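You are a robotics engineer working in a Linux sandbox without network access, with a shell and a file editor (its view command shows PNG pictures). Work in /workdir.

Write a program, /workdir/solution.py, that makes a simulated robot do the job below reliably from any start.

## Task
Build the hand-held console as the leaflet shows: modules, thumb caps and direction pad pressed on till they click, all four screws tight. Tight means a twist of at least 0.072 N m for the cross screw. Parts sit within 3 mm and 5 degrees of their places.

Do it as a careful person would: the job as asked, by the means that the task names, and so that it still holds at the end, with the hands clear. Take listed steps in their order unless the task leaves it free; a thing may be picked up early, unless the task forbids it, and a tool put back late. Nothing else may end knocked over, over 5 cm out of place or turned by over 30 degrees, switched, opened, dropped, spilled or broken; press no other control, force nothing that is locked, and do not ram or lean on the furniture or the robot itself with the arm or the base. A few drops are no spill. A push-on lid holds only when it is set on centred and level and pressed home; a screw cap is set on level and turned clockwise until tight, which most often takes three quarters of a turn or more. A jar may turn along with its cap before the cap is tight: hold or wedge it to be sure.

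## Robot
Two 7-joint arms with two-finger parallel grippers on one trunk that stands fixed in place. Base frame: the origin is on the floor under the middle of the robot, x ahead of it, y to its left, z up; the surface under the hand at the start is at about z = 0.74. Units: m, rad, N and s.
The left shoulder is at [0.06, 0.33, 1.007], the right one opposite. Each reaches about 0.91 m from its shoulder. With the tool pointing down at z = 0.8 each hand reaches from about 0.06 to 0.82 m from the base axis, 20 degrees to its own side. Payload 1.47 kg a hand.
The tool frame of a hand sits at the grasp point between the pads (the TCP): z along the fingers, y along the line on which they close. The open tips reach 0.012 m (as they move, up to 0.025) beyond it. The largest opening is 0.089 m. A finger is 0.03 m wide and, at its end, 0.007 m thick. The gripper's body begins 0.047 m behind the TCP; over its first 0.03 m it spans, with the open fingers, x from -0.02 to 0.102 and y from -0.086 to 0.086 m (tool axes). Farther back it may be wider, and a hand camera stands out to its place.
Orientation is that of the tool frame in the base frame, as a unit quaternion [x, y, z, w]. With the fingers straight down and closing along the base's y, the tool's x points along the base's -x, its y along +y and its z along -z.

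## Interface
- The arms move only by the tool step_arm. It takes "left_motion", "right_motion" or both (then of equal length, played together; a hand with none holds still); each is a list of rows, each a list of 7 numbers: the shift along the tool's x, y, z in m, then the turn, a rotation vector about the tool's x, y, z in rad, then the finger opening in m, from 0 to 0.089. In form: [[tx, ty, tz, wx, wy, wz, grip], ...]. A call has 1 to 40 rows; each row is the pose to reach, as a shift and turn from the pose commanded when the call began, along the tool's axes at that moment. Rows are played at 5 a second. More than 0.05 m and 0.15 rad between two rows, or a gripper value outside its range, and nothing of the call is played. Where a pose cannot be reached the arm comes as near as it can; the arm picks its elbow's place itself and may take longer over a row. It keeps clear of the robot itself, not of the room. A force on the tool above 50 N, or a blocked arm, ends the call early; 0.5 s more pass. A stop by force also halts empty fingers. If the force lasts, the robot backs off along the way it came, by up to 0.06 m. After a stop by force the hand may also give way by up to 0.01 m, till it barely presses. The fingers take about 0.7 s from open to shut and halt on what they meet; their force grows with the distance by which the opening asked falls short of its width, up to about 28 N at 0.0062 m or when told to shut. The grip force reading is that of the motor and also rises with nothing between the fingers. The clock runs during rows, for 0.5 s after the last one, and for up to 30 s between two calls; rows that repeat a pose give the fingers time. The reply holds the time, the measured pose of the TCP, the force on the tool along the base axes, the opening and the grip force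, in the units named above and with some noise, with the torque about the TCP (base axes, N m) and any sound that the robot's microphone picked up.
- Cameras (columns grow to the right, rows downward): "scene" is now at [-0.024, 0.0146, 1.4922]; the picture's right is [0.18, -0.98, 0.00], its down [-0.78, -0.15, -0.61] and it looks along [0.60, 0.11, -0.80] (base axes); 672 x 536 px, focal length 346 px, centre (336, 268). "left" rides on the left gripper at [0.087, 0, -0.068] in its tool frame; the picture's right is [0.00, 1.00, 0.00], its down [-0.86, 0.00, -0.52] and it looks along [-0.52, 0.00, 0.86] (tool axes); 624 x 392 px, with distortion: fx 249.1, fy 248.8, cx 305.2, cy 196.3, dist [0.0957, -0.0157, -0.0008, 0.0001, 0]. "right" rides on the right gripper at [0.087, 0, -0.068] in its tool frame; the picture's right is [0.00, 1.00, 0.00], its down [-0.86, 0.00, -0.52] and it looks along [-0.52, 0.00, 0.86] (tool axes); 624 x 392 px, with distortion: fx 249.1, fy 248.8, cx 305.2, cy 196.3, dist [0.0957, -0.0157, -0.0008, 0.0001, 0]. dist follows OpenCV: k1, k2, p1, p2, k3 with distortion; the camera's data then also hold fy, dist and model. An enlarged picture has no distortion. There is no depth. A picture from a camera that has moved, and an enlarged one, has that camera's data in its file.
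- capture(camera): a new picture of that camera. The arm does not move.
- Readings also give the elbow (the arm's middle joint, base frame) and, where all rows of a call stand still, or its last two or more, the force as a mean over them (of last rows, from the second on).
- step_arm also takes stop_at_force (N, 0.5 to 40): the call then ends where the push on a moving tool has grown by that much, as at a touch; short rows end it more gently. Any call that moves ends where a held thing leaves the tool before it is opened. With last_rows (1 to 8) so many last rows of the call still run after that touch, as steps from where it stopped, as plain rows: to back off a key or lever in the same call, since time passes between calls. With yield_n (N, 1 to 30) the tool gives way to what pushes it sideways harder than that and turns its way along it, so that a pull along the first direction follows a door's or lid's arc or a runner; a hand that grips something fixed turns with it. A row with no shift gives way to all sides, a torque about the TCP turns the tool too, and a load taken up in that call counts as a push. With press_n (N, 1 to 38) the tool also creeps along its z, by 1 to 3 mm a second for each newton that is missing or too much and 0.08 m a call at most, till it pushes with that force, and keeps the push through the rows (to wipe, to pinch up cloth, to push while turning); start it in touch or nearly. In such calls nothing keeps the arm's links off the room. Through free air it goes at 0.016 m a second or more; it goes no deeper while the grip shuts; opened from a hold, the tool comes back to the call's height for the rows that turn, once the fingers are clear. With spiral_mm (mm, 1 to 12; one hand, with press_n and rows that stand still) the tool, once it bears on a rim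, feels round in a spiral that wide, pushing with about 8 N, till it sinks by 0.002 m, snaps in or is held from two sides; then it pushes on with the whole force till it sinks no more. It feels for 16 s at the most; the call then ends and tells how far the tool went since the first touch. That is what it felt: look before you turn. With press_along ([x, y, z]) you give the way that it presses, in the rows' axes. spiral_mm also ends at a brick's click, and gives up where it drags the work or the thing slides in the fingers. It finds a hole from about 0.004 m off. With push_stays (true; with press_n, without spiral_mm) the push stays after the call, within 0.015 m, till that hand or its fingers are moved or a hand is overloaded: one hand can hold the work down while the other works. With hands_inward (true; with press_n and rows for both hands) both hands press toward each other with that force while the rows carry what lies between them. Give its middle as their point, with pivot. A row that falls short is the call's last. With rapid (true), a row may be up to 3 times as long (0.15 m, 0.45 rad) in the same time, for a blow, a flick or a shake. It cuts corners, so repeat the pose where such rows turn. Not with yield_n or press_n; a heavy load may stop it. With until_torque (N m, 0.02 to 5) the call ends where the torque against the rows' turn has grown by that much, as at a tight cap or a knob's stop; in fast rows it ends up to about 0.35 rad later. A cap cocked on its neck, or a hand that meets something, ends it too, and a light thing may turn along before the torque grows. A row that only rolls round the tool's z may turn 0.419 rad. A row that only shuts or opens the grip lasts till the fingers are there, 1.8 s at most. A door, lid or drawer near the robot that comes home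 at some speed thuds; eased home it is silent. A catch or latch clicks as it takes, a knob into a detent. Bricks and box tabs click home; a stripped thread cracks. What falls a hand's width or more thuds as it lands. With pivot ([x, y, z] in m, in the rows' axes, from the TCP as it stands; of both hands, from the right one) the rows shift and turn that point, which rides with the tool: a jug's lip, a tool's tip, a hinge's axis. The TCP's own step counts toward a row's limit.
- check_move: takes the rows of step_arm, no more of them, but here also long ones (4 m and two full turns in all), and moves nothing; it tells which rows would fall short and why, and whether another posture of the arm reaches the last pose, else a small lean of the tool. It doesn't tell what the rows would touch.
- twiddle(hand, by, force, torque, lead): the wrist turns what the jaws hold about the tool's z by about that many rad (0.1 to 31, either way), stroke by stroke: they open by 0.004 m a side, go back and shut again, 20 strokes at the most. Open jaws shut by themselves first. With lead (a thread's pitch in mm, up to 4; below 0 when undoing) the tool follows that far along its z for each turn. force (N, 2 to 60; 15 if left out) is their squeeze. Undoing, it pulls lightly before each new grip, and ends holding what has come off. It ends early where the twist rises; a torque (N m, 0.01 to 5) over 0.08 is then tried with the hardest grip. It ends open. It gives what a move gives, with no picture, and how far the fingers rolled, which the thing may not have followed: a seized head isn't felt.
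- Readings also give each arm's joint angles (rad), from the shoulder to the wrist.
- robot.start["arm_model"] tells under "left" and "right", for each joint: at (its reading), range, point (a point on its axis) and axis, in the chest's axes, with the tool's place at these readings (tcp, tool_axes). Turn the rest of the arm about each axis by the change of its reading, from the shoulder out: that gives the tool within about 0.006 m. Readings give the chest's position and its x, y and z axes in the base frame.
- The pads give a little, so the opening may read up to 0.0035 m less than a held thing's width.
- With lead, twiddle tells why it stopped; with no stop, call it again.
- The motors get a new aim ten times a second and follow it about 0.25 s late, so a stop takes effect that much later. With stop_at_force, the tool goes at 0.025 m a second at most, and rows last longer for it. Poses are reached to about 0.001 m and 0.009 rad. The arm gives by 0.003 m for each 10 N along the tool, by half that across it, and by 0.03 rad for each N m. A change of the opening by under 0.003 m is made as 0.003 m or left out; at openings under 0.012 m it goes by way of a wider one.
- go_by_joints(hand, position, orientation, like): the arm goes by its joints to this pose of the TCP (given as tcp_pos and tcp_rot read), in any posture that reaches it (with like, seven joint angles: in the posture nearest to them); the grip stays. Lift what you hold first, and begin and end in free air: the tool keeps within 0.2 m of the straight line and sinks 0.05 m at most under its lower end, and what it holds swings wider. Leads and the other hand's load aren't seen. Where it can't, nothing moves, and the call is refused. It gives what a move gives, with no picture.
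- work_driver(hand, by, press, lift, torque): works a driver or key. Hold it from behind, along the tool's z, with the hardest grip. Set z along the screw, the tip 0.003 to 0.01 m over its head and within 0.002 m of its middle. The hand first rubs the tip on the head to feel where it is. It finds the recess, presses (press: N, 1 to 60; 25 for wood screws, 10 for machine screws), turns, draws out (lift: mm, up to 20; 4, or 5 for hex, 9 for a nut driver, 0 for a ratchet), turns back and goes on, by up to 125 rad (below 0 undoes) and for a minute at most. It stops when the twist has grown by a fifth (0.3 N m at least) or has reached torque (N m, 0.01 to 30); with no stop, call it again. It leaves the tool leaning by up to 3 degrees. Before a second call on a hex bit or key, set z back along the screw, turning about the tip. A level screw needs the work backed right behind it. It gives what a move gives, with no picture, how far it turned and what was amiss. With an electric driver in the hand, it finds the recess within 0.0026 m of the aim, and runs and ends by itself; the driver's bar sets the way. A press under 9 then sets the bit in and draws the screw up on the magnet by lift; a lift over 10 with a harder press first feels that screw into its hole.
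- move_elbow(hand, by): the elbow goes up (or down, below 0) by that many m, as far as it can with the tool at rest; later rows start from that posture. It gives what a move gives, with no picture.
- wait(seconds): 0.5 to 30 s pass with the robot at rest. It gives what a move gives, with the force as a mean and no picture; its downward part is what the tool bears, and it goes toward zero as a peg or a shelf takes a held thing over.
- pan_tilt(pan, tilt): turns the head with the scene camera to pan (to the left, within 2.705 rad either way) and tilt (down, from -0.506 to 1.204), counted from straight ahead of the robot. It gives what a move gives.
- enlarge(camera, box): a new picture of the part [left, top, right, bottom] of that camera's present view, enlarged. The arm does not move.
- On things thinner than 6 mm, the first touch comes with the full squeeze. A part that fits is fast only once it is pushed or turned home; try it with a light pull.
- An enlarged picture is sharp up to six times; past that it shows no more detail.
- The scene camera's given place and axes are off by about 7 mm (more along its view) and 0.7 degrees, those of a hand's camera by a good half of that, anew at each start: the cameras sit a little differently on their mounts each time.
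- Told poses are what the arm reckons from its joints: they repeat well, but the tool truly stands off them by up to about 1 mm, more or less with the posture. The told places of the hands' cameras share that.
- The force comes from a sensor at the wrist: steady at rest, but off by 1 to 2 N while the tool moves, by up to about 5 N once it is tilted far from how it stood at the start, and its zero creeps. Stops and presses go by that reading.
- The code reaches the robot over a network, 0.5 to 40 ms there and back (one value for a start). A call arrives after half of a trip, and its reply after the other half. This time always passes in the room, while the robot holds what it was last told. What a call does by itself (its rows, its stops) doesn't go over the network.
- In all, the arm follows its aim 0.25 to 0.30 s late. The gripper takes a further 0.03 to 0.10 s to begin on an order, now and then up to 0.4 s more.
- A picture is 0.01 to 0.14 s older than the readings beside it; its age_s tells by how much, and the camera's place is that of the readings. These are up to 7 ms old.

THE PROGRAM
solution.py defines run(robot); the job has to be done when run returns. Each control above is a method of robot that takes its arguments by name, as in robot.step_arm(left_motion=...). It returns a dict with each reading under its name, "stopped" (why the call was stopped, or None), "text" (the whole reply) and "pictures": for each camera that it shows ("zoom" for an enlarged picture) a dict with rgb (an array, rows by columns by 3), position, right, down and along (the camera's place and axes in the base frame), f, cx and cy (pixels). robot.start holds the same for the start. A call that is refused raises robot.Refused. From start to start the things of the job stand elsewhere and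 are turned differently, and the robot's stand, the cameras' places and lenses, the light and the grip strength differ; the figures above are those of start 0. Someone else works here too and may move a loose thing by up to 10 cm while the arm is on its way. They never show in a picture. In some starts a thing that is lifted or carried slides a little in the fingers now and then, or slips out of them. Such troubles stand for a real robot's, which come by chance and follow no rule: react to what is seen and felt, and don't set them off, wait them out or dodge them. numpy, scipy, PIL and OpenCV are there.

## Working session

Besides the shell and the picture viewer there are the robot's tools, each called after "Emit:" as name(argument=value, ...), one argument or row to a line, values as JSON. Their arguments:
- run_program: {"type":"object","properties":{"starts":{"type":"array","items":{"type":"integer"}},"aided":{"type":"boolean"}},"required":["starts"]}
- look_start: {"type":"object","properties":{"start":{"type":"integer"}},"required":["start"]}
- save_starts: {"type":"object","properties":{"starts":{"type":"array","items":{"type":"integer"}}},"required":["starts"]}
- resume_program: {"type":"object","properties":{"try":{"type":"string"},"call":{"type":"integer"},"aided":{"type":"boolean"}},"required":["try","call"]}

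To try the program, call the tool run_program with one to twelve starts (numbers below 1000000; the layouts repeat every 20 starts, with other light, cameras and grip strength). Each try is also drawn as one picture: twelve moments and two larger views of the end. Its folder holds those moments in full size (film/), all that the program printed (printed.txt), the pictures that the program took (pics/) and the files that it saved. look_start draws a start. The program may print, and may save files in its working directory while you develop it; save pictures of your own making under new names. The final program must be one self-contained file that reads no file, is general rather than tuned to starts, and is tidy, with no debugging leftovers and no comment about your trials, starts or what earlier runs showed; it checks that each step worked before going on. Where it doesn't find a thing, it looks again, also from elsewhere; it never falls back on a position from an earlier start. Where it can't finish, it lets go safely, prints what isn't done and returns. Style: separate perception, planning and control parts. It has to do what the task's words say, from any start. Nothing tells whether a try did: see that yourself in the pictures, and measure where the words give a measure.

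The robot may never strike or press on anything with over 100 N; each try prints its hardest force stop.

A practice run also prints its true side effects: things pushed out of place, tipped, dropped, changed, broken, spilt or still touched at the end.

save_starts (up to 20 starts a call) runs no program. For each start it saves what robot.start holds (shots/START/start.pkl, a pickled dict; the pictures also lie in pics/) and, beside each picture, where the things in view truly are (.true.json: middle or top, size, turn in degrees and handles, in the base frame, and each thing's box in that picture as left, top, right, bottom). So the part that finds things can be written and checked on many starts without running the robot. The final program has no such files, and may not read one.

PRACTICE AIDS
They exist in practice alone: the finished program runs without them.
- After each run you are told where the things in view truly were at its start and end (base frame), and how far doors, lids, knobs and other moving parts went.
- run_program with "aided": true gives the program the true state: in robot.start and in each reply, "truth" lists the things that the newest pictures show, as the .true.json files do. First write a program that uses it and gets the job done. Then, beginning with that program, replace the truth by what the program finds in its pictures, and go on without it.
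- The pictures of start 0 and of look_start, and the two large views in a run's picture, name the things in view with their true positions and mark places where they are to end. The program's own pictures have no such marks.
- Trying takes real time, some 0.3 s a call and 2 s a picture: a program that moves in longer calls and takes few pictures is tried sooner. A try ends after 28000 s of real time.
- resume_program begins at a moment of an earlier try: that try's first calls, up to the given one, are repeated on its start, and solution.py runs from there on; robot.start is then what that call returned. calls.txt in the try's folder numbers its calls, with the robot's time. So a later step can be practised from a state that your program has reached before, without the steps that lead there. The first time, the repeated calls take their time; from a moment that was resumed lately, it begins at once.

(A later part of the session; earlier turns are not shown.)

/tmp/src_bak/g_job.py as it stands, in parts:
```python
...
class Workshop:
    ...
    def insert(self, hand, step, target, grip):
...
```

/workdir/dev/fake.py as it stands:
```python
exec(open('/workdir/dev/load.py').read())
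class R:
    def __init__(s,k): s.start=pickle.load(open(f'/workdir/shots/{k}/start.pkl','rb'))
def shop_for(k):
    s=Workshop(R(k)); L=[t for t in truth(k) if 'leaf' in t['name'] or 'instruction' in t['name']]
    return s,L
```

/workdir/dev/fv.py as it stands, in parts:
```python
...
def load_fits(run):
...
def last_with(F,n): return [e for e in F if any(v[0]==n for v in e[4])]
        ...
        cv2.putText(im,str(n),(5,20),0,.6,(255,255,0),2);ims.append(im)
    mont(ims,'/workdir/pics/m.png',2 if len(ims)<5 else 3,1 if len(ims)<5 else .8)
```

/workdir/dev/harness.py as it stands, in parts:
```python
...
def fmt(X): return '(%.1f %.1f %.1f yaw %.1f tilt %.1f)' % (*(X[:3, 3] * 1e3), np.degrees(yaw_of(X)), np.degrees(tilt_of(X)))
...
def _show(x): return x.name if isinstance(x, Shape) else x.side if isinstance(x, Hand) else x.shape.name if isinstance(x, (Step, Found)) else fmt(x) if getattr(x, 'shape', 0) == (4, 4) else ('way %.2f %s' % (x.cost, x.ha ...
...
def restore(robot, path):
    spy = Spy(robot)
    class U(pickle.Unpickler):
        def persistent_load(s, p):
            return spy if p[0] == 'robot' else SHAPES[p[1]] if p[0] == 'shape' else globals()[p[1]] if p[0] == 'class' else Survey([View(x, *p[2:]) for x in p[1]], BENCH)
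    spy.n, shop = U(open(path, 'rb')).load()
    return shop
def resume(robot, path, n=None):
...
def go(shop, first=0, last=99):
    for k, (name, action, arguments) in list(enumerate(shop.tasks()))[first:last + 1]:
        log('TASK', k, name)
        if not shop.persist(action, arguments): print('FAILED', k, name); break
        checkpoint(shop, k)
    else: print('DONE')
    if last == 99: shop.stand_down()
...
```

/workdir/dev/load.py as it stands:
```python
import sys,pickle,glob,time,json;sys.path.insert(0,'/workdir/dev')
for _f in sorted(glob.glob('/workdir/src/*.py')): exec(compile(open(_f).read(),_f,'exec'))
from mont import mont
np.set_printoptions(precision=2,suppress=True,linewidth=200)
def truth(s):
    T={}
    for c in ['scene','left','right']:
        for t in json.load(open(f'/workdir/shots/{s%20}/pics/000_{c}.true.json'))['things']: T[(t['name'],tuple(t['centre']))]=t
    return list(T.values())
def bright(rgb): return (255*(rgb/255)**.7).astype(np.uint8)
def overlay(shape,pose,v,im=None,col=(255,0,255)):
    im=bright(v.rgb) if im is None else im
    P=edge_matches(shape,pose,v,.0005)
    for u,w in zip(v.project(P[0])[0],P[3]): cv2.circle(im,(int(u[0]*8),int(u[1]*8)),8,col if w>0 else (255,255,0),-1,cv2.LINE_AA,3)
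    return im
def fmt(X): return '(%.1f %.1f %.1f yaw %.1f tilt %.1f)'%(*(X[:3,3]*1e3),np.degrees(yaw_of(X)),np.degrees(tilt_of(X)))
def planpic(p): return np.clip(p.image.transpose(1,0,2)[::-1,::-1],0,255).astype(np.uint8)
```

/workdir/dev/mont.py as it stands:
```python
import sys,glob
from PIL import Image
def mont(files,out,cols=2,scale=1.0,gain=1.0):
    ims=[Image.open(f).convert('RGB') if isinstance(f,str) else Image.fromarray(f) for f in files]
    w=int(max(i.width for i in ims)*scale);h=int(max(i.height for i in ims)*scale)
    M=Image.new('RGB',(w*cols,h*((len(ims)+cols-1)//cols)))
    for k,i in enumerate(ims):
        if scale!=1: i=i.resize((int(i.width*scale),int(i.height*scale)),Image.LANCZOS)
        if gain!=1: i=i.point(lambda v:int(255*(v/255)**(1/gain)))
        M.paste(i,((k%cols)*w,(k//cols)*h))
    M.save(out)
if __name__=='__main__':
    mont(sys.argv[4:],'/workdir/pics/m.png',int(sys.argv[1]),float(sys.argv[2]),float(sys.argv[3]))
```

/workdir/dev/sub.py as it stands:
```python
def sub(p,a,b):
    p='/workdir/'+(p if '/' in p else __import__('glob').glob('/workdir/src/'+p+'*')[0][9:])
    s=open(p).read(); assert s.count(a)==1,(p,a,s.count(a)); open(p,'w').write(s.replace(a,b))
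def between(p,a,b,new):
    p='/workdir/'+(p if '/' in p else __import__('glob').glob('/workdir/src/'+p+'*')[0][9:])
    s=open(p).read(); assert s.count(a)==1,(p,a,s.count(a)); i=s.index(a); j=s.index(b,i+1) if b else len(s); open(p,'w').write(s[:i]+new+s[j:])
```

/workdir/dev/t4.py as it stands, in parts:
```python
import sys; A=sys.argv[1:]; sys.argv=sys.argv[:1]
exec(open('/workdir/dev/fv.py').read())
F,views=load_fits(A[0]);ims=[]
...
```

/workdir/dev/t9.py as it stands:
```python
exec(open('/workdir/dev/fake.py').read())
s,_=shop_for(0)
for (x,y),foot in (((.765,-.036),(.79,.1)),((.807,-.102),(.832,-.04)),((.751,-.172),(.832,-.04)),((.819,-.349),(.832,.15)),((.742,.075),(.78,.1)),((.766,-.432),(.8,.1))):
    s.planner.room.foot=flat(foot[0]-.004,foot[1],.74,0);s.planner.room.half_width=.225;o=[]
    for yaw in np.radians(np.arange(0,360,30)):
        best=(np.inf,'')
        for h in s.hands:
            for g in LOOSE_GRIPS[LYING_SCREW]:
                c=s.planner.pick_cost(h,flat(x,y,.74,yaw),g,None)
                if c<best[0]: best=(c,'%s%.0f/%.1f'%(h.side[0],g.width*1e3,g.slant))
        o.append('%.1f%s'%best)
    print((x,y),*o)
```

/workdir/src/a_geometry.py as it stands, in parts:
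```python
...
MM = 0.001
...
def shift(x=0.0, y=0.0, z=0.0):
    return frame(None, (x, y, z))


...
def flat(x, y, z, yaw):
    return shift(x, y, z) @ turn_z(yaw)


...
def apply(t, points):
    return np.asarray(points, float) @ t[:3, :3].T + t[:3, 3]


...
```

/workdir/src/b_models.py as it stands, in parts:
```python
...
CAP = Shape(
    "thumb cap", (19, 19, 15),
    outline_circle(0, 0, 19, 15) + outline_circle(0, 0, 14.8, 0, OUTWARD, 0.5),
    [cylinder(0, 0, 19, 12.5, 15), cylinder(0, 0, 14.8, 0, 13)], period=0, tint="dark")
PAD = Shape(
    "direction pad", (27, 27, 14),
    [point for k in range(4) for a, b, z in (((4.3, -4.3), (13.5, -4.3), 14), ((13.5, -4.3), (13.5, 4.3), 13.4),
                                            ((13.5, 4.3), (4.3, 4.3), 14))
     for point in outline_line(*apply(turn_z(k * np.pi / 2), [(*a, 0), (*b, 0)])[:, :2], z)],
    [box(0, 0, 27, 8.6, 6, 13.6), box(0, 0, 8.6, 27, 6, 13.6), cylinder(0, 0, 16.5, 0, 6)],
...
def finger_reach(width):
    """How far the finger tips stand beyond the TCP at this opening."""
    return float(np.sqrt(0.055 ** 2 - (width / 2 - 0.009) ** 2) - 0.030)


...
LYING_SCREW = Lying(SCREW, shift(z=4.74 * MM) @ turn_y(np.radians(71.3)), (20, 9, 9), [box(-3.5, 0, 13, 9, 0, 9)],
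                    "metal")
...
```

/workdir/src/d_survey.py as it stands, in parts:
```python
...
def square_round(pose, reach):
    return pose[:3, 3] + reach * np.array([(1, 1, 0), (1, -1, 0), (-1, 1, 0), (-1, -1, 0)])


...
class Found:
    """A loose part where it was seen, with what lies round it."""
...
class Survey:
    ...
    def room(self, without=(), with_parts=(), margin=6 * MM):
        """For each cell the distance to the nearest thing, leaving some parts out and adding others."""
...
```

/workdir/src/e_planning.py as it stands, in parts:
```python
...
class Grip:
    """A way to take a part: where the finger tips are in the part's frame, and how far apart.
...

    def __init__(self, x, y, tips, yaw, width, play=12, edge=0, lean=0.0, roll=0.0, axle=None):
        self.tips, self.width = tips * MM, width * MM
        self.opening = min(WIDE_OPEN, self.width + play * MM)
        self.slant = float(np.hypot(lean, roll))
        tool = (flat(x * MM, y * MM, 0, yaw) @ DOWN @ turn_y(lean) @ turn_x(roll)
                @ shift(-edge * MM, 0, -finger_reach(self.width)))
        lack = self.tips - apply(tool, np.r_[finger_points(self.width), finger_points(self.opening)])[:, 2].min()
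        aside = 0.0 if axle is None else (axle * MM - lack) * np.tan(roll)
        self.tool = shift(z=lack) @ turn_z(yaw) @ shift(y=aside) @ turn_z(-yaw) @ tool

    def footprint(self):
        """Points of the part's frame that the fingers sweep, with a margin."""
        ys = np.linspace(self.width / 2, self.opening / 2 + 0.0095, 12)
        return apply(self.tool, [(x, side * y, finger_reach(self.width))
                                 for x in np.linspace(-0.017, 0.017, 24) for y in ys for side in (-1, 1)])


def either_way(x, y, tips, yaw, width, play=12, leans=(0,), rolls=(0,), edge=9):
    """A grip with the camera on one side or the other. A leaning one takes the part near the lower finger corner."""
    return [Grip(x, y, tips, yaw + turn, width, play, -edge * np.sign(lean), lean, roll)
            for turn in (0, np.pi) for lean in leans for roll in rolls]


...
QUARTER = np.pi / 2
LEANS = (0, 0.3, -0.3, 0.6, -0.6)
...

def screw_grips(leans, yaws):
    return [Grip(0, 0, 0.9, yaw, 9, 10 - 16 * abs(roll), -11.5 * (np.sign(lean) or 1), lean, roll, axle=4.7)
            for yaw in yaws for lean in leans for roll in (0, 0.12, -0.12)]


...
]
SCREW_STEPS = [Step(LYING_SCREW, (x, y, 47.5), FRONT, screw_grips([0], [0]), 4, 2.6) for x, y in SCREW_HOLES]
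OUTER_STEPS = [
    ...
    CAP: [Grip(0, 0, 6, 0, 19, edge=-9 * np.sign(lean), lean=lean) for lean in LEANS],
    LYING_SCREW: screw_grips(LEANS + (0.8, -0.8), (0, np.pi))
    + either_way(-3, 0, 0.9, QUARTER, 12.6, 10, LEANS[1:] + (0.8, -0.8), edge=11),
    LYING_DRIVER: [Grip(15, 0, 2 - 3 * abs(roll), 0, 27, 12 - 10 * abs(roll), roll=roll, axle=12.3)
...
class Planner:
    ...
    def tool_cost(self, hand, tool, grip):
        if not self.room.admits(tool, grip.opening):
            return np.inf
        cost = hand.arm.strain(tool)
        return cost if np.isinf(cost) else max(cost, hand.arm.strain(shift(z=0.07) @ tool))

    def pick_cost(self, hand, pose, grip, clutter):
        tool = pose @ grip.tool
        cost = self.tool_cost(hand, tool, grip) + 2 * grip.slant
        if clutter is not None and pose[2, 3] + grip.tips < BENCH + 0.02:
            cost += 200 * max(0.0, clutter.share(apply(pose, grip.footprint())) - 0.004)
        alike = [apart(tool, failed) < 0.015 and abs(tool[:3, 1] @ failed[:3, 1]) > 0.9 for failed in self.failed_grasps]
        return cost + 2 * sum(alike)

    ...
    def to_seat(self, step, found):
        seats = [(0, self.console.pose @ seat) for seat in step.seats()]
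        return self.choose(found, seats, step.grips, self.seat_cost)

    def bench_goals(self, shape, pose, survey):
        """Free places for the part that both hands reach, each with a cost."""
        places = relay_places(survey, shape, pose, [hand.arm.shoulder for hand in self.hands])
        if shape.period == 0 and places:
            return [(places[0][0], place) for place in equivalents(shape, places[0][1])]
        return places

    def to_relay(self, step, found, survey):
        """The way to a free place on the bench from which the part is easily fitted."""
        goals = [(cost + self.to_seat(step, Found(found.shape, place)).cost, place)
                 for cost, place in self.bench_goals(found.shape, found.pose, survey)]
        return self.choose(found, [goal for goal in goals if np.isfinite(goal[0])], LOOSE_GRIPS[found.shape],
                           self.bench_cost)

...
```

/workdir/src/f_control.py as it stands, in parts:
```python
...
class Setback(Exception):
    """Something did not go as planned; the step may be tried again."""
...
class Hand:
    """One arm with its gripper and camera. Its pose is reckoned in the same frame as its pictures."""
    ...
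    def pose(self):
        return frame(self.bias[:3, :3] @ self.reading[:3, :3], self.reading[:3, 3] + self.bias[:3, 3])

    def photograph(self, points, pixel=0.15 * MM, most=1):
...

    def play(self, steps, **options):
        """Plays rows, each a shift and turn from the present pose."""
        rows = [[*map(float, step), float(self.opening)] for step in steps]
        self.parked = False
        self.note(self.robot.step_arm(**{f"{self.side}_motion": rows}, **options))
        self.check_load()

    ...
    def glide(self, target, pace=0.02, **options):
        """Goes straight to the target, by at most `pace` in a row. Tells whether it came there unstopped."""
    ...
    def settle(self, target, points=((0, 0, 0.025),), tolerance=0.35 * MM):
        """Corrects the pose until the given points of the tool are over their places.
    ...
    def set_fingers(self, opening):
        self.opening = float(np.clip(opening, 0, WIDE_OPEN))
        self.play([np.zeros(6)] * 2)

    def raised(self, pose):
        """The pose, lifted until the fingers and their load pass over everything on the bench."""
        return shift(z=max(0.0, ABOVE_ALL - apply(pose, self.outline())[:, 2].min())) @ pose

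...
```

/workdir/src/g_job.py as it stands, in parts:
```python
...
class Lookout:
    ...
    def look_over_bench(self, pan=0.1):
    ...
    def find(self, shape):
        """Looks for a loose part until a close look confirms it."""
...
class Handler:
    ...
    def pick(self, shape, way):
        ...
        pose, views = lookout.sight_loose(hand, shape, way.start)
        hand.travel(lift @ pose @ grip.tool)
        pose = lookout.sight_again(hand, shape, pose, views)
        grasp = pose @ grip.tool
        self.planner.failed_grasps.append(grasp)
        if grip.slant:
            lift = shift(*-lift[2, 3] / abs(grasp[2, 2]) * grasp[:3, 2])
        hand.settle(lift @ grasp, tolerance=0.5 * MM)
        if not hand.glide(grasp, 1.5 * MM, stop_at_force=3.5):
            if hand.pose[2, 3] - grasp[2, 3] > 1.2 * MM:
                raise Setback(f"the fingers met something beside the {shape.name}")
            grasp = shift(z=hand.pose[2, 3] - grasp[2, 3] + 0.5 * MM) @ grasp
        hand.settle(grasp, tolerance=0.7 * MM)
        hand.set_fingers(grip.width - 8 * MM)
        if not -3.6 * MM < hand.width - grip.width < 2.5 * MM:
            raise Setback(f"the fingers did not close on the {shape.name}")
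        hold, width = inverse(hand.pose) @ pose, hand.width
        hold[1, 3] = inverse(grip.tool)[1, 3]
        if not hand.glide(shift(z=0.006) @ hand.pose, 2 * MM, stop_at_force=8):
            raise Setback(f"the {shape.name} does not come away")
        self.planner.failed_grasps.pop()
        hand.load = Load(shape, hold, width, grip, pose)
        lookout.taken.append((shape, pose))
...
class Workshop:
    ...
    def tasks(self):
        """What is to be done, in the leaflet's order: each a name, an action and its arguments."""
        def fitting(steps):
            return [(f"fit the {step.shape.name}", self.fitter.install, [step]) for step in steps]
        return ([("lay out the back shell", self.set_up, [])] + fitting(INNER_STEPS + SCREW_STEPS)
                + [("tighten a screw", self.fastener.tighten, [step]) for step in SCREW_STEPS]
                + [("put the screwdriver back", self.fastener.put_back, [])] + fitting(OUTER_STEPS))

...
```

```bash
cd /workdir; cat > dev/off.py <<'EOF'
"""offline: exec this, then shop=ck('035*/ck_11.pkl')"""
import os; os.makedirs('/tmp/off',exist_ok=True); os.chdir('/tmp/off')
import glob,pickle,sys
exec(''.join(open(f).read() for f in sorted(glob.glob('/workdir/src/*.py')))+open('/workdir/dev/harness.py').read())
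print=_print
log=lambda *a: None
class R:
    Refused=RuntimeError
    def __init__(s,k=0): s.start=pickle.load(open(f'/workdir/shots/{k}/start.pkl','rb'))
def ck(p): return restore(R(),glob.glob('/workdir/runs/'+p)[0])
EOF
cat > /tmp/t.py <<'EOF'
exec(open('/workdir/dev/off.py').read())
s=ck('035*/ck_11.pkl');P=s.planner;print(fmt(P.room.foot))
f=Found(LYING_SCREW,flat(.765,-.034,.74,np.radians(106)))
for dx in (0,.008,.008):
    P.room.foot=shift(dx)@P.room.foot
    w=P.to_relay(SCREW_STEPS[3],f,s.lookout.survey);print(fmt(P.room.foot),_show(w))
print([ '%.1f'%(P.to_seat(SCREW_STEPS[3], Found(f.shape, place)).cost) for c,place in P.bench_goals(f.shape,f.pose,s.lookout.survey)])
EOF
python3 /tmp/t.py
```

```text
(777.0 112.0 740.0 yaw 0.0 tilt 0.0)
(777.0 112.0 740.0 yaw 0.0 tilt 0.0) way inf 
(785.0 112.0 740.0 yaw 0.0 tilt 0.0) way 2.53 right w13 slant 0.60 to (448.0 -36.0 740.0 yaw 30.0 tilt 0.0)
(793.0 112.0 740.0 yaw 0.0 tilt 0.0) way 2.53 right w13 slant 0.60 to (448.0 -36.0 740.0 yaw 30.0 tilt 0.0)
['0.5', '0.5', '0.4', '0.6', '0.5', '0.6', '0.4', '0.6', '0.5', '0.5', '0.6', '0.5']
```

```bash
cd /workdir; cat > dev/m2.py <<'EOF'
def main(robot):
    shop = resume(robot, '035*/ck_11.pkl')
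    shop.lookout.refuted = []
    for k in (PAD, CAP): shop.lookout.find(k)
    shop.lookout.landmarks *= 2
    shop.lookout.look_over_bench()
    go(shop, 12)
EOF
./mk m2
```

```text
(no output)
```

Emit:
resume_program(
  try="035_start0",
  call=948,
)

```text
start 0: the program ran to its end; ended at 1373 s after 329 calls; force stops 0; side effects: none; picture: runs/036_start0/film.png
truly, at the start (base frame, m): beige back shell middle [0.573, 0.107, 0.76], turned -92.0 degrees; silver flat battery middle [0.385, -0.046, 0.745], turned 127.0 degrees; green main board middle [0.687, 0.122, 0.77], turned -90.0 degrees; black screen middle [0.632, 0.345, 0.757], turned -59.0 degrees; teal front shell middle [0.445, 0.411, 0.754], turned -63.0 degrees; round speaker middle [0.665, -0.201, 0.744], turned 134.0 degrees; round speaker middle [0.461, -0.31, 0.744], turned 36.0 degrees; blue processor module middle [0.424, 0.12, 0.747], turned -41.0 degrees; red amplifier module middle [0.542, -0.322, 0.747], turned -96.0 degrees; black thumb cap middle [0.591, -0.218, 0.748], turned -160.0 degrees; black thumb cap middle [0.413, -0.238, 0.748], turned -40.0 degrees; orange direction pad middle [0.518, -0.083, 0.747], turned 12.0 degrees; cross screw middle [0.656, -0.18, 0.744], turned 110.0 degrees; cross screw middle [0.765, -0.036, 0.744], turned -73.0 degrees; cross screw middle [0.606, -0.064, 0.744], turned 72.0 degrees; screw block middle [0.654, -0.085, 0.747], turned -90.0 degrees
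truly, at the end (base frame, m): beige back shell middle [0.57, 0.109, 0.76], turned -91.0 degrees; green main board middle [0.574, 0.109, 0.769], turned -91.0 degrees; black screen middle [0.574, 0.109, 0.774], turned -91.0 degrees; teal front shell middle [0.57, 0.109, 0.769], turned -91.0 degrees; black thumb cap middle [0.591, -0.218, 0.748], turned -160.0 degrees; black thumb cap middle [0.413, -0.238, 0.748], turned -40.0 degrees; orange direction pad middle [0.518, -0.083, 0.747], turned 12.0 degrees; cross screw middle [0.521, 0.0, 0.785], turned -33.0 degrees; cross screw middle [0.769, -0.044, 0.744], turned -109.0 degrees; cross screw middle [0.613, -0.002, 0.785], turned 77.0 degrees; processor chip middle [0.524, 0.715, 0.749], turned -90.0 degrees; black memory chip middle [0.524, 0.63, 0.745], turned 0.0 degrees; panel trestle middle [0.514, -0.787, 0.755], turned -90.0 degrees
setback: the fingers did not close on the screw
setback: the fingers did not close on the screw
setback: no hand can bring the screw to its place
setback: no hand can bring the screw to its place
setback: no screw is to be seen
FAILED 12 fit the screw
```

```bash
cd /workdir; ./lg 036 "TASK 12" 40 170 ; grep -n "> pick" -A22 runs/036*/log.txt | grep '  #' | head -24 | cut -c1-220
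```

```text
TASK 12 fit the screw
> install screw [58s]
> find screw [58s]
> inspect screw (753.6 -35.6 740.0 yaw 0.0) [59s]
 recognise screw [977, 978] (762.7 -31.8 739.4 yaw 108.5) q0.82 s73 rating 0.82 moved 
 best_turn screw [979] (762.5 -31.9 739.5 yaw 106.9) q0.86 s38 rating 0.86 moved [ 0.03 0.18 0.11 0. 0. -27.89]
> to_seat way inf 
> look_over_bench [62s]
 head [-0.65 0.22 -1.28 -0.28 -1.22 1.12] 4
> to_relay way 10.79 left w13 slant 0.80 to (448.0 -28.0 740.0 yaw -60.0)
> pick screw way 10.79 left w13 slant 0.80 to (448.0 -28.0 740.0 yaw -60.0) [77s]
 track screw [998] (764.2 -34.4 739.6 yaw 100.0) q0.70 s31 moved [ -2.92 -0.81 0.03 0. 0. -121.46]
 settle_fit screw [998, 1002] (764.2 -34.1 739.6 yaw 94.9) q0.45 s40 moved [ 0.3 -0.15 0.05 0. 0. -88.24]
 settle_fit screw [1002] (764.2 -33.9 739.6 yaw 96.4) q0.58 s26 moved [ 0.23 0.01 -0.03 0. 0. 26.16]
setback: the fingers did not close on the screw
> take_stock [85s]
> clear_hands [85s]
> look_over_bench [85s]
 head [-0.65 0.22 -1.28 -0.28 -1.22 1.12] 4
> find_console [92s]
 track front shell [1029, 1030] (571.0 108.0 754.0 yaw -91.4 tilt 0.2) q0.93 s725 moved [ 0.12 3.31 0.11 2.83 -0.13 -0.41]
> install screw [96s]
> find screw [96s]
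> inspect screw (762.5 -31.9 739.5 yaw 106.9) [96s]
 recognise screw [1032, 1033] (767.2 -38.0 740.3 yaw 101.5) q0.76 s68 rating 0.76 moved 
 best_turn screw [1034] (767.3 -38.0 740.4 yaw 101.2) q0.80 s35 rating 0.80 moved [-0.04 -0.06 0.08 0. 0. -4.49]
> to_seat way inf 
> look_over_bench [98s]
 head [-0.65 0.22 -1.28 -0.28 -1.22 1.12] 4
> to_relay way 20.77 left w13 slant 0.80 to (448.0 -36.0 740.0 yaw -60.0)
> pick screw way 20.77 left w13 slant 0.80 to (448.0 -36.0 740.0 yaw -60.0) [113s]
 track screw [1054] (766.7 -38.1 740.4 yaw 101.9) q0.92 s40 moved [ 0.04 0.58 0.02 0. 0. 12.74]
 settle_fit screw [1054, 1058] (766.6 -38.1 740.8 yaw 101.7) q0.95 s84 moved [-0. 0.1 0.46 0. 0. -4.86]
 settle_fit screw [1058] (766.6 -38.1 740.9 yaw 101.4) q0.97 s43 moved [ 0. 0. 0.1 0. 0. -4.54]
setback: the fingers did not close on the screw
> take_stock [122s]
> clear_hands [122s]
> look_over_bench [123s]
 head [-0.65 0.22 -1.28 -0.28 -1.22 1.12] 4
> find_console [130s]
43-  #993 t1078 r2.0 go_b l [-0.4  -0.48  0.    2.52 -0.26  1.18  0.76]  p [325.2 497.5 956.6] F [ 1.6 -0.2 -0.2] M [ 40. 230.  30.] w88.9 g0  
44-  #994 t1080 r0.5 go_b l [ 0.25 -0.13  0.02  2.38 -0.54  1.04  1.42]  p [451.9 315.7 913.1] F [ 1.6 -0.6 -0.3] M [100. 200. 130.] w88.9 g0  
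45-  #995 t1082 r0.3 go_b l [ 0.54  0.35  0.01  1.98 -0.85  0.87  1.73]  p [578.4 131.7 868.7] F [ 2.1 -0.7 -0.1] M [ 70. 240. 210.] w88.9 g0  
46-  #996 t1083 r0.4 go_b l [ 0.67  0.91 -0.02  1.3  -1.06  0.72  1.72]  p [705.6 -51.  824.9] F [ 2.3 -1.5 -0.6] M [160. 200. 290.] w88.9 g0  
47-  #997 t1086 r0.4 step l 2x[ 0.   0.   0.   0.   0.   0.  22.6]  p [705.7 -51.7 824.8] F [ 1.9 -1.5 -0.4] M [160. 180. 270.] w22.4 g0  
49-  #999 t1086 r0.2 step l 1x[ 5.94  0.01 -5.75  0.    0.    0.   22.6 ]  p [705.2 -51.5 831.6] F [ 2.3 -1.2 -0.3] M [130. 230. 260.] w22.4 g0  
50-  #1000 t1088 r0.2 step l 2x[ 36.13   1.56  35.21 -88.53  -1.27  86.18  22.6 ]  p [754.6 -38.  833.7] F [ 2.  -1.5 -0.3] M [150. 200. 250.] w22.4 g0  
51-  #1001 t1090 r0.5 step l 5x[-33.58   0.25  31.58  -3.15   0.2   -2.47  22.6 ] {'stop_at_force': 5} p [754.3 -38.5 788.3] F [ 2.  -1.7 -0.4] M [190. 190. 270.] w22.4 g0  
54-  #1003 t1091 r0.2 step l 2x[-15.22  -3.07 -14.59 -59.2    0.2   63.78  22.6 ]  p [731.8 -39.6 787.2] F [ 1.7 -1.6 -0.7] M [170. 130. 250.] w22.4 g0  
55-  #1004 t1092 r0.2 step l 2x[ 1.12 -0.39  0.66 -2.46 -0.4  -3.53 22.6 ]  p [734.2 -39.2 788. ] F [ 2.3 -1.2 -0.5] M [120. 190. 200.] w22.4 g0  
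56-  #1005 t1093 r0.2 step l 2x[-1.15 -0.2  -0.53  3.34 -0.01  3.26 22.6 ]  p [733.  -38.8 787.6] F [ 2.  -1.4  0. ] M [150. 220. 230.] w22.4 g0  
57-  #1006 t1098 r1.0 step l 20x[-0.06  0.38 28.88 -2.46 -0.4  -3.53 22.6 ] {'stop_at_force': 3.5} p [752.8 -37.7 768.6] F [ 1.9 -1.1  0.5] M [130. 190. 200.] w22.4 g0 stopped in row 20 (left hand): the force on the tool
58-  #1007 t1099 r0.2 step l 2x[ 0.96 -0.29  0.27  1.45  2.53  2.37 22.6 ]  p [753.2 -37.1 768.6] F [ 2.5 -1.3  0.1] M [130. 220. 210.] w22.4 g0  
59-  #1008 t1100 r0.4 step l 2x[0.  0.  0.  0.  0.  0.  4.6]  p [753.2 -37.2 769.1] F [ 1.8 -0.8  1.3] M [140. 170. 210.] w4.0 g26  
63-  #1009 t1101 r0.3 step l 2x[ 0.  0.  0.  0.  0.  0. 12.]  p [752.9 -37.6 768.5] F [ 1.7 -2.2  0.8] M [150. 180. 240.] w11.7 g0  
64-  #1010 t1102 r0.3 step l 4x[ -0.   0. -12.   0.   0.   0.  12.]  p [744.3 -37.1 776.1] F [ 1.5 -1.5 -0.2] M [160. 150. 230.] w12.1 g0  
95-  #1049 t1144 r2.0 go_b l [-0.39 -0.47  0.01  2.52 -0.27  1.18  0.77]  p [326.7 495.4 955.7] F [ 1.7  0.2 -0.7] M [ 20. 260.  50.] w88.4 g0  
96-  #1050 t1146 r0.5 go_b l [ 0.27 -0.13  0.01  2.4  -0.57  1.02  1.42]  p [454.1 313.3 912.1] F [ 1.6 -0.6 -0.3] M [ 90. 210. 140.] w88.4 g0  
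97-  #1051 t1147 r0.3 go_b l [ 0.54  0.34  0.01  2.01 -0.9   0.82  1.72]  p [580.9 130.4 867.6] F [ 1.8 -1.  -0.8] M [140. 170. 200.] w88.4 g0  
98-  #1052 t1150 r0.5 go_b l [ 0.64  0.89 -0.01  1.34 -1.11  0.62  1.68]  p [708.5 -53.  824.5] F [ 2.1 -1.   0.2] M [110. 250. 210.] w88.4 g0  
99-  #1053 t1151 r0.3 step l 2x[ 0.   0.   0.   0.   0.   0.  22.6]  p [708.9 -53.  824.3] F [ 2.4 -1.8 -0.1] M [200. 260. 310.] w22.4 g0  
101-  #1055 t1152 r0.2 step l 1x[ 6.18 -0.   -6.03  0.    0.    0.   22.6 ]  p [708.7 -53.1 832.8] F [ 2.2 -1.3 -1.2] M [160. 130. 240.] w22.4 g0  
102-  #1056 t1153 r0.2 step l 2x[ 34.2   -1.27  34.9    8.8    2.29 -10.19  22.6 ]  p [756.6 -42.5 832.7] F [ 1.9 -1.5  0. ] M [160. 220. 260.] w22.4 g0  
103-  #1057 t1156 r0.6 step l 5x[-31.84  -0.14  30.94   3.68   4.25  -3.72  22.6 ] {'stop_at_force': 5} p [756.  -42.2 788.4] F [ 2.2 -1.1 -0.2] M [120. 220. 220.] w22.4 g0  
```

```bash
cd /workdir; cat > /tmp/e.py <<'EOF'
import sys; sys.path.insert(0,'dev')
from sub import *
between('e_','def screw_grips(leans, yaws):','INNER_STEPS','''def screw_grips(leans, turns=(0,), skews=(0,)):
    """Grips on a lying screw's head. Fingers that come askew turn the screw as they close."""
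    return [Grip(0, 0, 0.9, turn + skew, 9, 10 - 16 * abs(roll) + 4 * abs(skew), -12 * (np.sign(lean) or 1), lean, roll,
                 axle=4.7, risk=2 * abs(skew))
            for turn in turns for skew in skews for lean in leans for roll in ((0,) if skew else (0, 0.12, -0.12))]


''')
sub('e_','screw_grips([0], [0])','screw_grips([0])')
sub('e_','''screw_grips(LEANS + (0.8, -0.8), (0, np.pi))
    + either_way(-3, 0, 0.9, QUARTER, 12.6, 10, LEANS[1:] + (0.8, -0.8), edge=11),''','''screw_grips(LEANS + (0.8, -0.8), (0, np.pi), (0, 0.45, -0.45, 0.85, -0.85)),''')
sub('e_','roll=0.0, axle=None):','roll=0.0, axle=None, risk=0.0):')
sub('e_','''        self.slant = float(np.hypot(lean, roll))
''','''        self.slant = float(np.hypot(lean, roll))
        self.cost = risk + 2 * self.slant
''')
sub('e_','self.tool_cost(hand, tool, grip) + 2 * grip.slant','self.tool_cost(hand, tool, grip) + grip.cost')
EOF
python3 /tmp/e.py; sed -i "s/'%s%.0f\/%.1f'%(h.side\[0\],g.width\*1e3,g.slant)/'%s%.1f\/%.1f'%(h.side[0],(g.cost-2*g.slant)\/2,g.slant)/; s/np.arange(0,360,30)/np.arange(0,180,15)/; s/(.79,.1)/(.795,.11)/" dev/t9.py; python3 dev/t9.py;  ./lg 036 "TASK 12" 80 170 | grep -n "relay\|inspect" | head
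```

```text
(0.765, -0.036) 1.4l0.0/0.6 1.4l0.0/0.6 1.7r0.0/0.6 2.1r0.0/0.8 1.9r0.0/0.8 2.8r0.4/0.8 3.9r0.8/0.8 2.9l0.4/0.8 2.0l0.0/0.8 1.9r0.0/0.8 1.5r0.0/0.6 1.4l0.0/0.6
(0.807, -0.102) 1.4r0.0/0.6 1.5r0.0/0.6 1.6r0.0/0.6 1.9r0.0/0.8 1.9r0.0/0.8 4.0r0.8/0.8 3.7r0.8/0.8 3.6r0.8/0.8 2.8r0.4/0.8 2.0r0.0/0.8 1.4r0.0/0.6 1.4r0.0/0.6
(0.751, -0.172) 0.6r0.0/0.3 0.6r0.0/0.3 0.7r0.0/0.3 0.6r0.0/0.0 0.5r0.0/0.1 0.3r0.0/0.1 0.4r0.0/0.1 0.4r0.0/0.1 0.4r0.0/0.1 0.5r0.0/0.1 0.5r0.0/0.1 0.7r0.0/0.3
(0.819, -0.349) 0.6r0.0/0.3 0.7r0.0/0.3 0.7r0.0/0.3 0.8r0.0/0.3 1.1r0.0/0.3 1.8r0.0/0.3 2.9r0.5/0.6 1.6r0.0/0.3 1.0r0.0/0.3 0.8r0.0/0.3 0.7r0.0/0.3 0.7r0.0/0.3
(0.742, 0.075) 1.2l0.0/0.3 0.9l0.0/0.3 0.6l0.0/0.1 0.5l0.0/0.1 1.4r0.0/0.6 2.5l0.8/0.3 2.7l0.8/0.3 2.8l0.4/0.8 1.5l0.0/0.6 1.7l0.0/0.1 1.8l0.0/0.6 1.4r0.0/0.6
(0.766, -0.432) 0.6r0.0/0.3 0.7r0.0/0.3 0.5r0.0/0.1 0.4r0.0/0.1 0.4r0.0/0.1 0.4r0.0/0.1 0.4r0.0/0.1 0.4r0.0/0.1 0.5r0.0/0.1 0.6r0.0/0.1 0.7r0.0/0.3 0.6r0.0/0.3
4:> inspect screw (753.6 -35.6 740.0 yaw 0.0) [59s]
10:> to_relay way 10.79 left w13 slant 0.80 to (448.0 -28.0 740.0 yaw -60.0)
24:> inspect screw (762.5 -31.9 739.5 yaw 106.9) [96s]
30:> to_relay way 20.77 left w13 slant 0.80 to (448.0 -36.0 740.0 yaw -60.0)
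44:> inspect screw (767.3 -38.0 740.4 yaw 101.2) [133s]
50:> to_relay way inf 
60:> inspect screw (823.2 -123.2 740.0 yaw 0.0) [162s]
62:> inspect screw (817.2 -119.6 740.0 yaw 0.0) [166s]
64:> inspect screw (474.0 58.0 740.0 yaw 0.0) [168s]
67:> inspect screw (853.2 -140.0 740.0 yaw 0.0) [176s]
```

```bash
cd /workdir; cat > /tmp/e.py <<'EOF'
import sys; sys.path.insert(0,'dev')
from sub import *
between('e_','    def footprint(self):','def either_way','''    def footprint(self):
        """Points of the part's frame that the fingers sweep or lean over, with a margin."""
        ys = np.linspace(self.width / 2, self.opening / 2 + 0.0095, 12)
        return apply(self.tool, [(x, side * y, finger_reach(self.width) - back) for x in np.linspace(-0.017, 0.017, 24)
                                 for y in ys for side in (-1, 1) for back in (0, 0, 0.012)])


''')
EOF
python3 /tmp/e.py; ./mk m2
```

```text
(no output)
```

Emit:
resume_program(
  try="035_start0",
  call=948,
)

```text
start 0: the program ran to its end; ended at 1434 s after 419 calls; force stops 0; side effects: none; picture: runs/037_start0/film.png
truly, at the start (base frame, m): beige back shell middle [0.573, 0.107, 0.76], turned -92.0 degrees; silver flat battery middle [0.385, -0.046, 0.745], turned 127.0 degrees; green main board middle [0.687, 0.122, 0.77], turned -90.0 degrees; black screen middle [0.632, 0.345, 0.757], turned -59.0 degrees; teal front shell middle [0.445, 0.411, 0.754], turned -63.0 degrees; round speaker middle [0.665, -0.201, 0.744], turned 134.0 degrees; round speaker middle [0.461, -0.31, 0.744], turned 36.0 degrees; blue processor module middle [0.424, 0.12, 0.747], turned -41.0 degrees; red amplifier module middle [0.542, -0.322, 0.747], turned -96.0 degrees; black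 thumb cap middle [0.591, -0.218, 0.748], turned -160.0 degrees; black thumb cap middle [0.413, -0.238, 0.748], turned -40.0 degrees; orange direction pad middle [0.518, -0.083, 0.747], turned 12.0 degrees; cross screw middle [0.656, -0.18, 0.744], turned 110.0 degrees; cross screw middle [0.765, -0.036, 0.744], turned -73.0 degrees; cross screw middle [0.606, -0.064, 0.744], turned 72.0 degrees; screw block middle [0.654, -0.085, 0.747], turned -90.0 degrees
truly, at the end (base frame, m): beige back shell middle [0.57, 0.109, 0.76], turned -91.0 degrees; green main board middle [0.574, 0.109, 0.769], turned -91.0 degrees; black screen middle [0.574, 0.109, 0.774], turned -91.0 degrees; teal front shell middle [0.57, 0.109, 0.769], turned -91.0 degrees; blue processor module middle [0.574, 0.133, 0.763], turned -91.0 degrees; black thumb cap middle [0.591, -0.218, 0.748], turned -160.0 degrees; black thumb cap middle [0.413, -0.238, 0.748], turned -40.0 degrees; orange direction pad middle [0.518, -0.083, 0.747], turned 12.0 degrees; cross screw middle [0.527, 0.221, 0.785], turned -48.0 degrees; cross screw middle [0.521, 0.0, 0.785], turned -33.0 degrees; cross screw middle [0.613, -0.002, 0.785], turned 77.0 degrees; processor chip middle [0.524, 0.715, 0.749], turned -90.0 degrees; black memory chip middle [0.524, 0.63, 0.745], turned 0.0 degrees; panel trestle middle [0.514, -0.787, 0.755], turned -90.0 degrees
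setback: the fingers did not close on the screw
setback: no screw is to be seen
setback: no screw is to be seen
setback: no screw is to be seen
setback: no screw is to be seen
FAILED 12 fit the screw
```

```bash
cd /workdir; ./lg 037 "TASK 12" 32 170 | grep -v "^ head"; grep -n "> pick" -A22 runs/037*/log.txt | grep '  #' | sed -n 7,16p | cut -c1-220; ls runs/037*/ runs/037*/film | head -40; tail -3 runs/037*/calls.txt
```

```text
TASK 12 fit the screw
> install screw [16s]
> find screw [16s]
> inspect screw (753.6 -35.6 740.0 yaw 0.0) [16s]
 recognise screw [977, 978] (762.7 -32.0 739.7 yaw 106.6) q0.89 s80 rating 0.89 moved 
 best_turn screw [979] (762.7 -32.0 739.8 yaw 106.9) q0.92 s41 rating 0.92 moved [ 0.05 -0.04 0.1 0. 0. 4.27]
> to_seat way inf 
> look_over_bench [20s]
> to_relay way 11.76 right w9 slant 0.80 to (448.0 -28.0 740.0 yaw -90.0)
> pick screw way 11.76 right w9 slant 0.80 to (448.0 -28.0 740.0 yaw -90.0) [36s]
 track screw [998] (762.6 -31.7 739.8 yaw 107.4) q0.89 s38 moved [ 0.27 0.02 -0.05 0. 0. 8.59]
 settle_fit screw [998, 1002] (762.8 -32.0 739.1 yaw 106.4) q0.82 s72 moved [ -0.32 -0.07 -0.64 0. 0. -15.76]
 settle_fit screw [1002] (762.7 -32.2 739.3 yaw 107.3) q0.89 s40 moved [-0.15 0.12 0.2 0. 0. 14.88]
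setback: the fingers did not close on the screw
> take_stock [46s]
> clear_hands [46s]
> look_over_bench [47s]
> find_console [54s]
 track front shell [1027, 1028] (571.0 108.0 754.3 yaw -91.4 tilt 0.2) q0.93 s725 moved [ 0.08 3.3 0.38 2.86 -0.07 0.22]
> install screw [57s]
> find screw [57s]
> inspect screw (762.7 -32.0 739.8 yaw 106.9) [57s]
 recognise screw [1030, 1031] (783.4 -57.9 739.8 yaw -105.9) q0.58 s25 rating 0.19 moved 
> look_over_bench [59s]
> inspect screw (819.6 -120.8 740.0 yaw 0.0) [67s]
 recognise screw [1049, 1050] (792.6 -97.3 739.3 yaw 89.8) q0.45 s23 rating 0.12 moved 
> inspect screw (854.4 -138.8 740.0 yaw 0.0) [71s]
> inspect screw (490.8 -278.0 740.0 yaw 0.0) [72s]
> look_over_bench [74s]
50-  #1000 t1089 r0.5 step r 2x[34.41 -0.57 34.79  6.77  3.02 -5.15 22.4 ]  p [754.3 -26.  834. ] F [ 1.  -0.1 -0.6] M [-60.  50. -20.] w22.9 g0  
51-  #1001 t1091 r0.7 step r 5x[-31.91   1.06  32.07   1.92  -0.69  -0.83  22.4 ] {'stop_at_force': 5} p [754.7 -27.6 788.9] F [ 1.1 -0.4 -0.8] M [-20.  50. -10.] w22.9 g0  
54-  #1003 t1092 r0.3 step r 2x[-14.95  -0.5  -14.43 -10.26  -1.79   9.98  22.4 ]  p [735.7 -18.2 788. ] F [ 1.1 -0.5 -0.2] M [ 10. 100.  20.] w22.9 g0  
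55-  #1004 t1093 r0.3 step r 2x[ 0.42  0.34  0.17 -3.46 -2.66  3.9  22.4 ]  p [736.7 -18.8 788.1] F [ 1.1 -0.5 -0.9] M [-20.  30.  10.] w22.9 g0  
56-  #1005 t1094 r0.3 step r 2x[-0.45  0.22 -0.59 -1.01 -2.91 -1.89 22.4 ]  p [735.5 -18.9 788. ] F [ 0.7 -0.4 -0.8] M [-30.   0.  10.] w22.9 g0  
57-  #1006 t1099 r1.2 step r 20x[ 0.49 -0.47 28.94  3.07  4.84  2.89 22.4 ] {'stop_at_force': 3.5} p [754.5 -27.3 768.5] F [ 1.3 -0.3 -0.4] M [-30.  90. -20.] w22.9 g0  
58-  #1007 t1100 r0.4 step r 2x[0. 0. 0. 0. 0. 0. 1.]  p [754.4 -27.3 768.4] F [ 0.9 -0.4 -0.7] M [-20.  40.  10.] w0.0 g22  
62-  #1008 t1101 r0.3 step r 2x[0. 0. 0. 0. 0. 0. 8.]  p [754.4 -27.3 768.4] F [ 0.9 -0.5 -0.4] M [-10.  50.  20.] w7.9 g0  
63-  #1009 t1103 r0.4 step r 5x[  0.   0. -12.   0.   0.   0.   8.]  p [747.  -23.8 776.4] F [ 0.9 -0.3 -1. ] M [-50.  10.  10.] w7.9 g0  
64-  #1010 t1104 r0.4 step r 4x[ 41.39  -0.12 -39.97   0.     0.     0.     8.  ]  p [747.4 -23.4 834. ] F [ 1.  -0.3 -0.9] M [-50.  20. -10.] w7.9 g0  
runs/037_start0/:
calls.txt
film
film.png
fits.pkl
log.txt
pics
printed.txt
solution.py

runs/037_start0/film:
00_1030s.png
01_1067s.png
02_1129s.png
03_1151s.png
04_1201s.png
05_1233s.png
06_1287s.png
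07_1309s.png
08_1364s.png
09_1366s.png
10_1409s.png
11_1434s.png
1365 1433.5 s enlarge
1366 1433.5 s enlarge
1367 1433.5 s enlarge
```

```bash
cd /workdir; python3 - <<'EOF'
import sys; sys.argv=sys.argv[:1]
exec(open('/workdir/dev/fv.py').read())
F,views=load_fits('037');ims=[]
for n in (977,998,1002,1030,1031):
    v=[v for v in views(last_with(F,n)[0]) if v.n==n][0]; im=bright(v.rgb).copy(); cv2.putText(im,str(n),(5,20),0,.6,(255,255,0),2); ims.append(im)
ims.append(cv2.resize(np.array(Image.open(glob.glob('runs/037*/film/03*')[0]).convert('RGB')),(624,392)))
mont(ims,'/workdir/pics/m.png',3,.75)
EOF
```

```text
(no output)
```

View /workdir/pics/m.png

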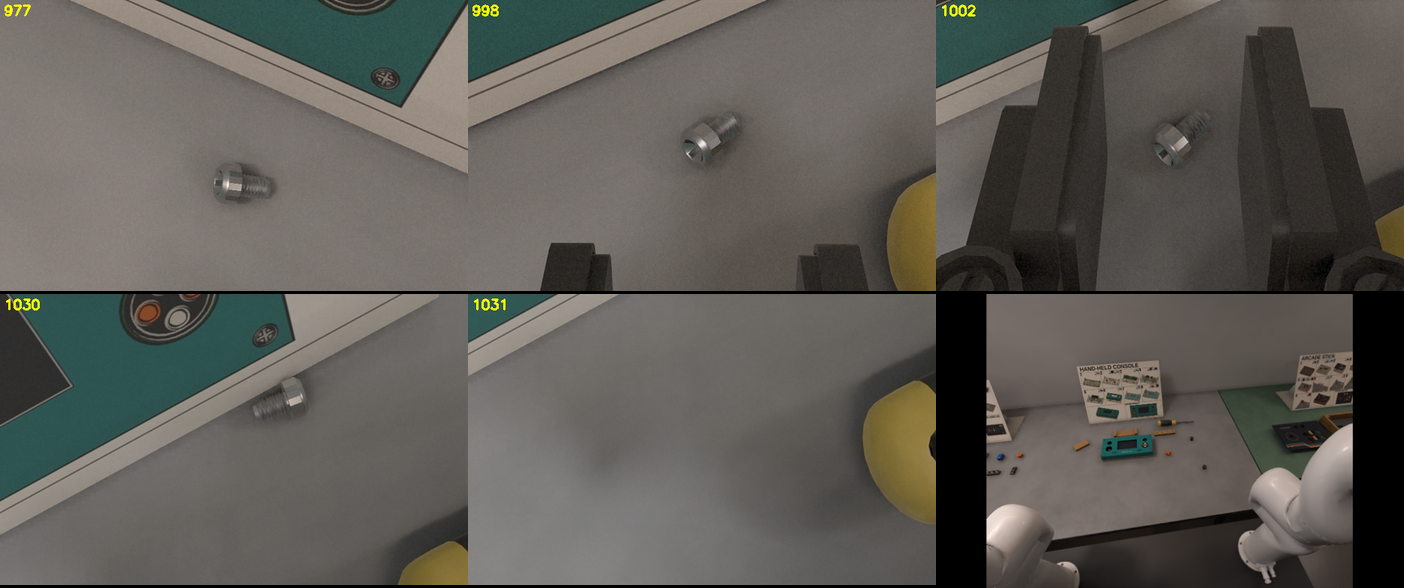

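```bash
cd /workdir; cat > /tmp/e.py <<'EOF'
import sys; sys.path.insert(0,'dev')
from sub import *
between('e_','def screw_grips(leans, turns','INNER_STEPS','''def screw_grips(leans, turns=(0,), skews=(0,)):
    """Grips on a lying screw's head, near a finger corner. Fingers that come askew turn the screw as they close."""
    grips = []
    for turn, skew, lean in itertools.product(turns, skews, leans):
        tips, edge = (-0.2, 3 / np.tan(2 * lean) - 14.5 * np.sign(lean)) if lean else (0.9, -11.5)
        grips += [Grip(0, 0, tips, turn + skew, 9, 10 - 16 * abs(roll) + 4 * abs(skew), edge, lean, roll, 4.7, 2 * abs(skew))
                  for roll in ((0,) if skew else (0, 0.12, -0.12))]
    return grips


''')
sub('f_','''    def raised(self, pose):''','''    def close_on(self, width):
        """Closes by small steps, so that a light part is not flicked away, and then squeezes."""
        steps = np.arange(self.opening - 3.1 * MM, max(width, 12 * MM), -3.1 * MM)
        self.opening = max(0.0, width - 8 * MM)
        self.play([np.zeros(6)] * (len(steps) + 2), [*steps, self.opening, self.opening])

    def raised(self, pose):''')
sub('f_','''    def play(self, steps, **options):
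        """Plays rows, each a shift and turn from the present pose."""
        rows = [[*map(float, step), float(self.opening)] for step in steps]
''','''    def play(self, steps, openings=None, **options):
        """Plays rows, each a shift and turn from the present pose."""
        openings = openings or [self.opening] * len(steps)
        rows = [[*map(float, step), float(opening)] for step, opening in zip(steps, openings)]
''')
sub('g_','''        if not hand.glide(grasp, 1.5 * MM, stop_at_force=3.5):
            if hand.pose[2, 3] - grasp[2, 3] > 1.2 * MM:
                raise Setback(f"the fingers met something beside the {shape.name}")
            grasp = shift(z=hand.pose[2, 3] - grasp[2, 3] + 0.5 * MM) @ grasp
        hand.settle(grasp, tolerance=0.7 * MM)
        hand.set_fingers(grip.width - 8 * MM)
''','''        if not hand.glide(grasp, 1.5 * MM, stop_at_force=3.5):
            if hand.pose[2, 3] - grasp[2, 3] > max(1.2 * MM, 2.2 * MM - grip.tips):
                raise Setback(f"the fingers met something beside the {shape.name}")
            grasp = shift(z=hand.pose[2, 3] - grasp[2, 3] + 0.4 * MM) @ grasp
        hand.settle(grasp, tolerance=0.7 * MM)
        hand.close_on(grip.width)
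''')
EOF
python3 /tmp/e.py; cat > dev/m2.py <<'EOF'
_co = Hand.close_on
def co(h, w):
    def snap(): h.photograph(square_round(h.pose @ shift(-.012, 0, .024), .02), .1 * MM)
    snap(); _co(h, w); snap()
Hand.close_on = co
def main(robot):
    shop = resume(robot, '035*/ck_11.pkl')
    shop.lookout.refuted = []
    for k in (PAD, CAP): shop.lookout.find(k)
    shop.lookout.landmarks *= 2
    shop.lookout.look_over_bench()
    shop.TRIES = 1
    go(shop, 12, 98)
EOF
./mk m2
```

```text
(no output)
```

Emit:
resume_program(
  try="035_start0",
  call=948,
)

```text
start 0: the program ran to its end; ended at 1102 s after 62 calls; force stops 0; side effects: hand screw is still touched; picture: runs/038_start0/film.png
truly, at the start (base frame, m): beige back shell middle [0.573, 0.107, 0.76], turned -92.0 degrees; silver flat battery middle [0.385, -0.046, 0.745], turned 127.0 degrees; green main board middle [0.687, 0.122, 0.77], turned -90.0 degrees; black screen middle [0.632, 0.345, 0.757], turned -59.0 degrees; teal front shell middle [0.445, 0.411, 0.754], turned -63.0 degrees; round speaker middle [0.665, -0.201, 0.744], turned 134.0 degrees; round speaker middle [0.461, -0.31, 0.744], turned 36.0 degrees; blue processor module middle [0.424, 0.12, 0.747], turned -41.0 degrees; red amplifier module middle [0.542, -0.322, 0.747], turned -96.0 degrees; black thumb cap middle [0.591, -0.218, 0.748], turned -160.0 degrees; black thumb cap middle [0.413, -0.238, 0.748], turned -40.0 degrees; orange direction pad middle [0.518, -0.083, 0.747], turned 12.0 degrees; cross screw middle [0.656, -0.18, 0.744], turned 110.0 degrees; cross screw middle [0.765, -0.036, 0.744], turned -73.0 degrees; cross screw middle [0.606, -0.064, 0.744], turned 72.0 degrees; screw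 block middle [0.654, -0.085, 0.747], turned -90.0 degrees
truly, at the end (base frame, m): beige back shell middle [0.57, 0.109, 0.76], turned -91.0 degrees; green main board middle [0.574, 0.109, 0.769], turned -91.0 degrees; black screen middle [0.574, 0.109, 0.774], turned -91.0 degrees; teal front shell middle [0.57, 0.109, 0.769], turned -91.0 degrees; blue processor module middle [0.574, 0.133, 0.763], turned -91.0 degrees; black thumb cap middle [0.591, -0.218, 0.748], turned -160.0 degrees; black thumb cap middle [0.413, -0.238, 0.748], turned -40.0 degrees; orange direction pad middle [0.518, -0.083, 0.747], turned 12.0 degrees; cross screw middle [0.527, 0.221, 0.785], turned -48.0 degrees; cross screw middle [0.521, 0.0, 0.785], turned -33.0 degrees; cross screw middle [0.768, -0.036, 0.744], turned -150.0 degrees; cross screw middle [0.613, -0.002, 0.785], turned 77.0 degrees; screw block middle [0.654, -0.085, 0.747], turned -90.0 degrees; cross screwdriver middle [0.72, -0.157, 0.755], turned -91.0 degrees; board trestle middle [0.687, 0.122, 0.747], turned -90.0 degrees; leaflet middle [0.883, 0.115, 0.873], turned -90.0 degrees
setback: the fingers did not close on the screw
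FAILED 12 fit the screw
```

```bash
cd /workdir; grep -n "> pick" -A22 runs/038*/log.txt | tail -9 | cut -c1-250; f=($(ls runs/038*/pics/*.png | tail -3)); python3 dev/mont.py 3 .75 .6 ${f[@]}
```

```text
53-    settle_fit screw [1002] (762.5 -32.0 740.1 yaw 106.2 tilt 0.0) q0.88 s39  moved [-0.1   0.07  0.39  0.    0.    0.25]
54-  #1003 t1092 r0.3 step r 2x[-16.03   0.11 -15.09 -12.43   5.91  10.14  22.4 ]  p [736.3 -18.3 788. ] F [ 1.2 -0.2 -0.6] M [-40.  60. -30.] w22.9 g0  
55-  #1004 t1097 r1.1 step r 21x[ 0.55  0.36 30.15 -2.65 -6.85  6.5  22.4 ] {'stop_at_force': 3.5} p [755.6 -27.5 768.3] F [ 0.  -0.5  1.7] M [-50. 100.  10.] w22.9 g1  
56-  #1005 t1098 r0.3 step r 2x[-0.    0.13  1.08 -1.65 -1.61 -3.68 22.4 ]  p [757.  -28.4 768.3] F [-0.1 -0.2  2.6] M [-80.  30. -30.] w22.4 g0  
57-  #1006 t1099 r0.3 step r 2x[-1.15 -0.09 -0.09  1.58  5.94 -1.84 22.4 ]  p [756.1 -28.8 768.3] F [ 0.2 -1.   2.7] M [-10.  20.   0.] w22.4 g0  
58-  #1007 t1100 r0.3 step r 2x[ -0.71  -0.84   0.35   4.69 -10.12  -1.94  22.4 ]  p [756.7 -28.5 768.4] F [-0.6 -2.   4.2] M [-130.   50.  -30.] w22.9 g0  
59-  #1009 t1102 r0.9 step r 5x[0. 0. 0. 0. 0. 0. 1.]  p [756.6 -25.6 768.3] F [ 0.3 -0.6  4.2] M [-40. -30.  40.] w4.0 g18  
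60-setback: the fingers did not close on the screw
61-FAILED 12 fit the screw
```

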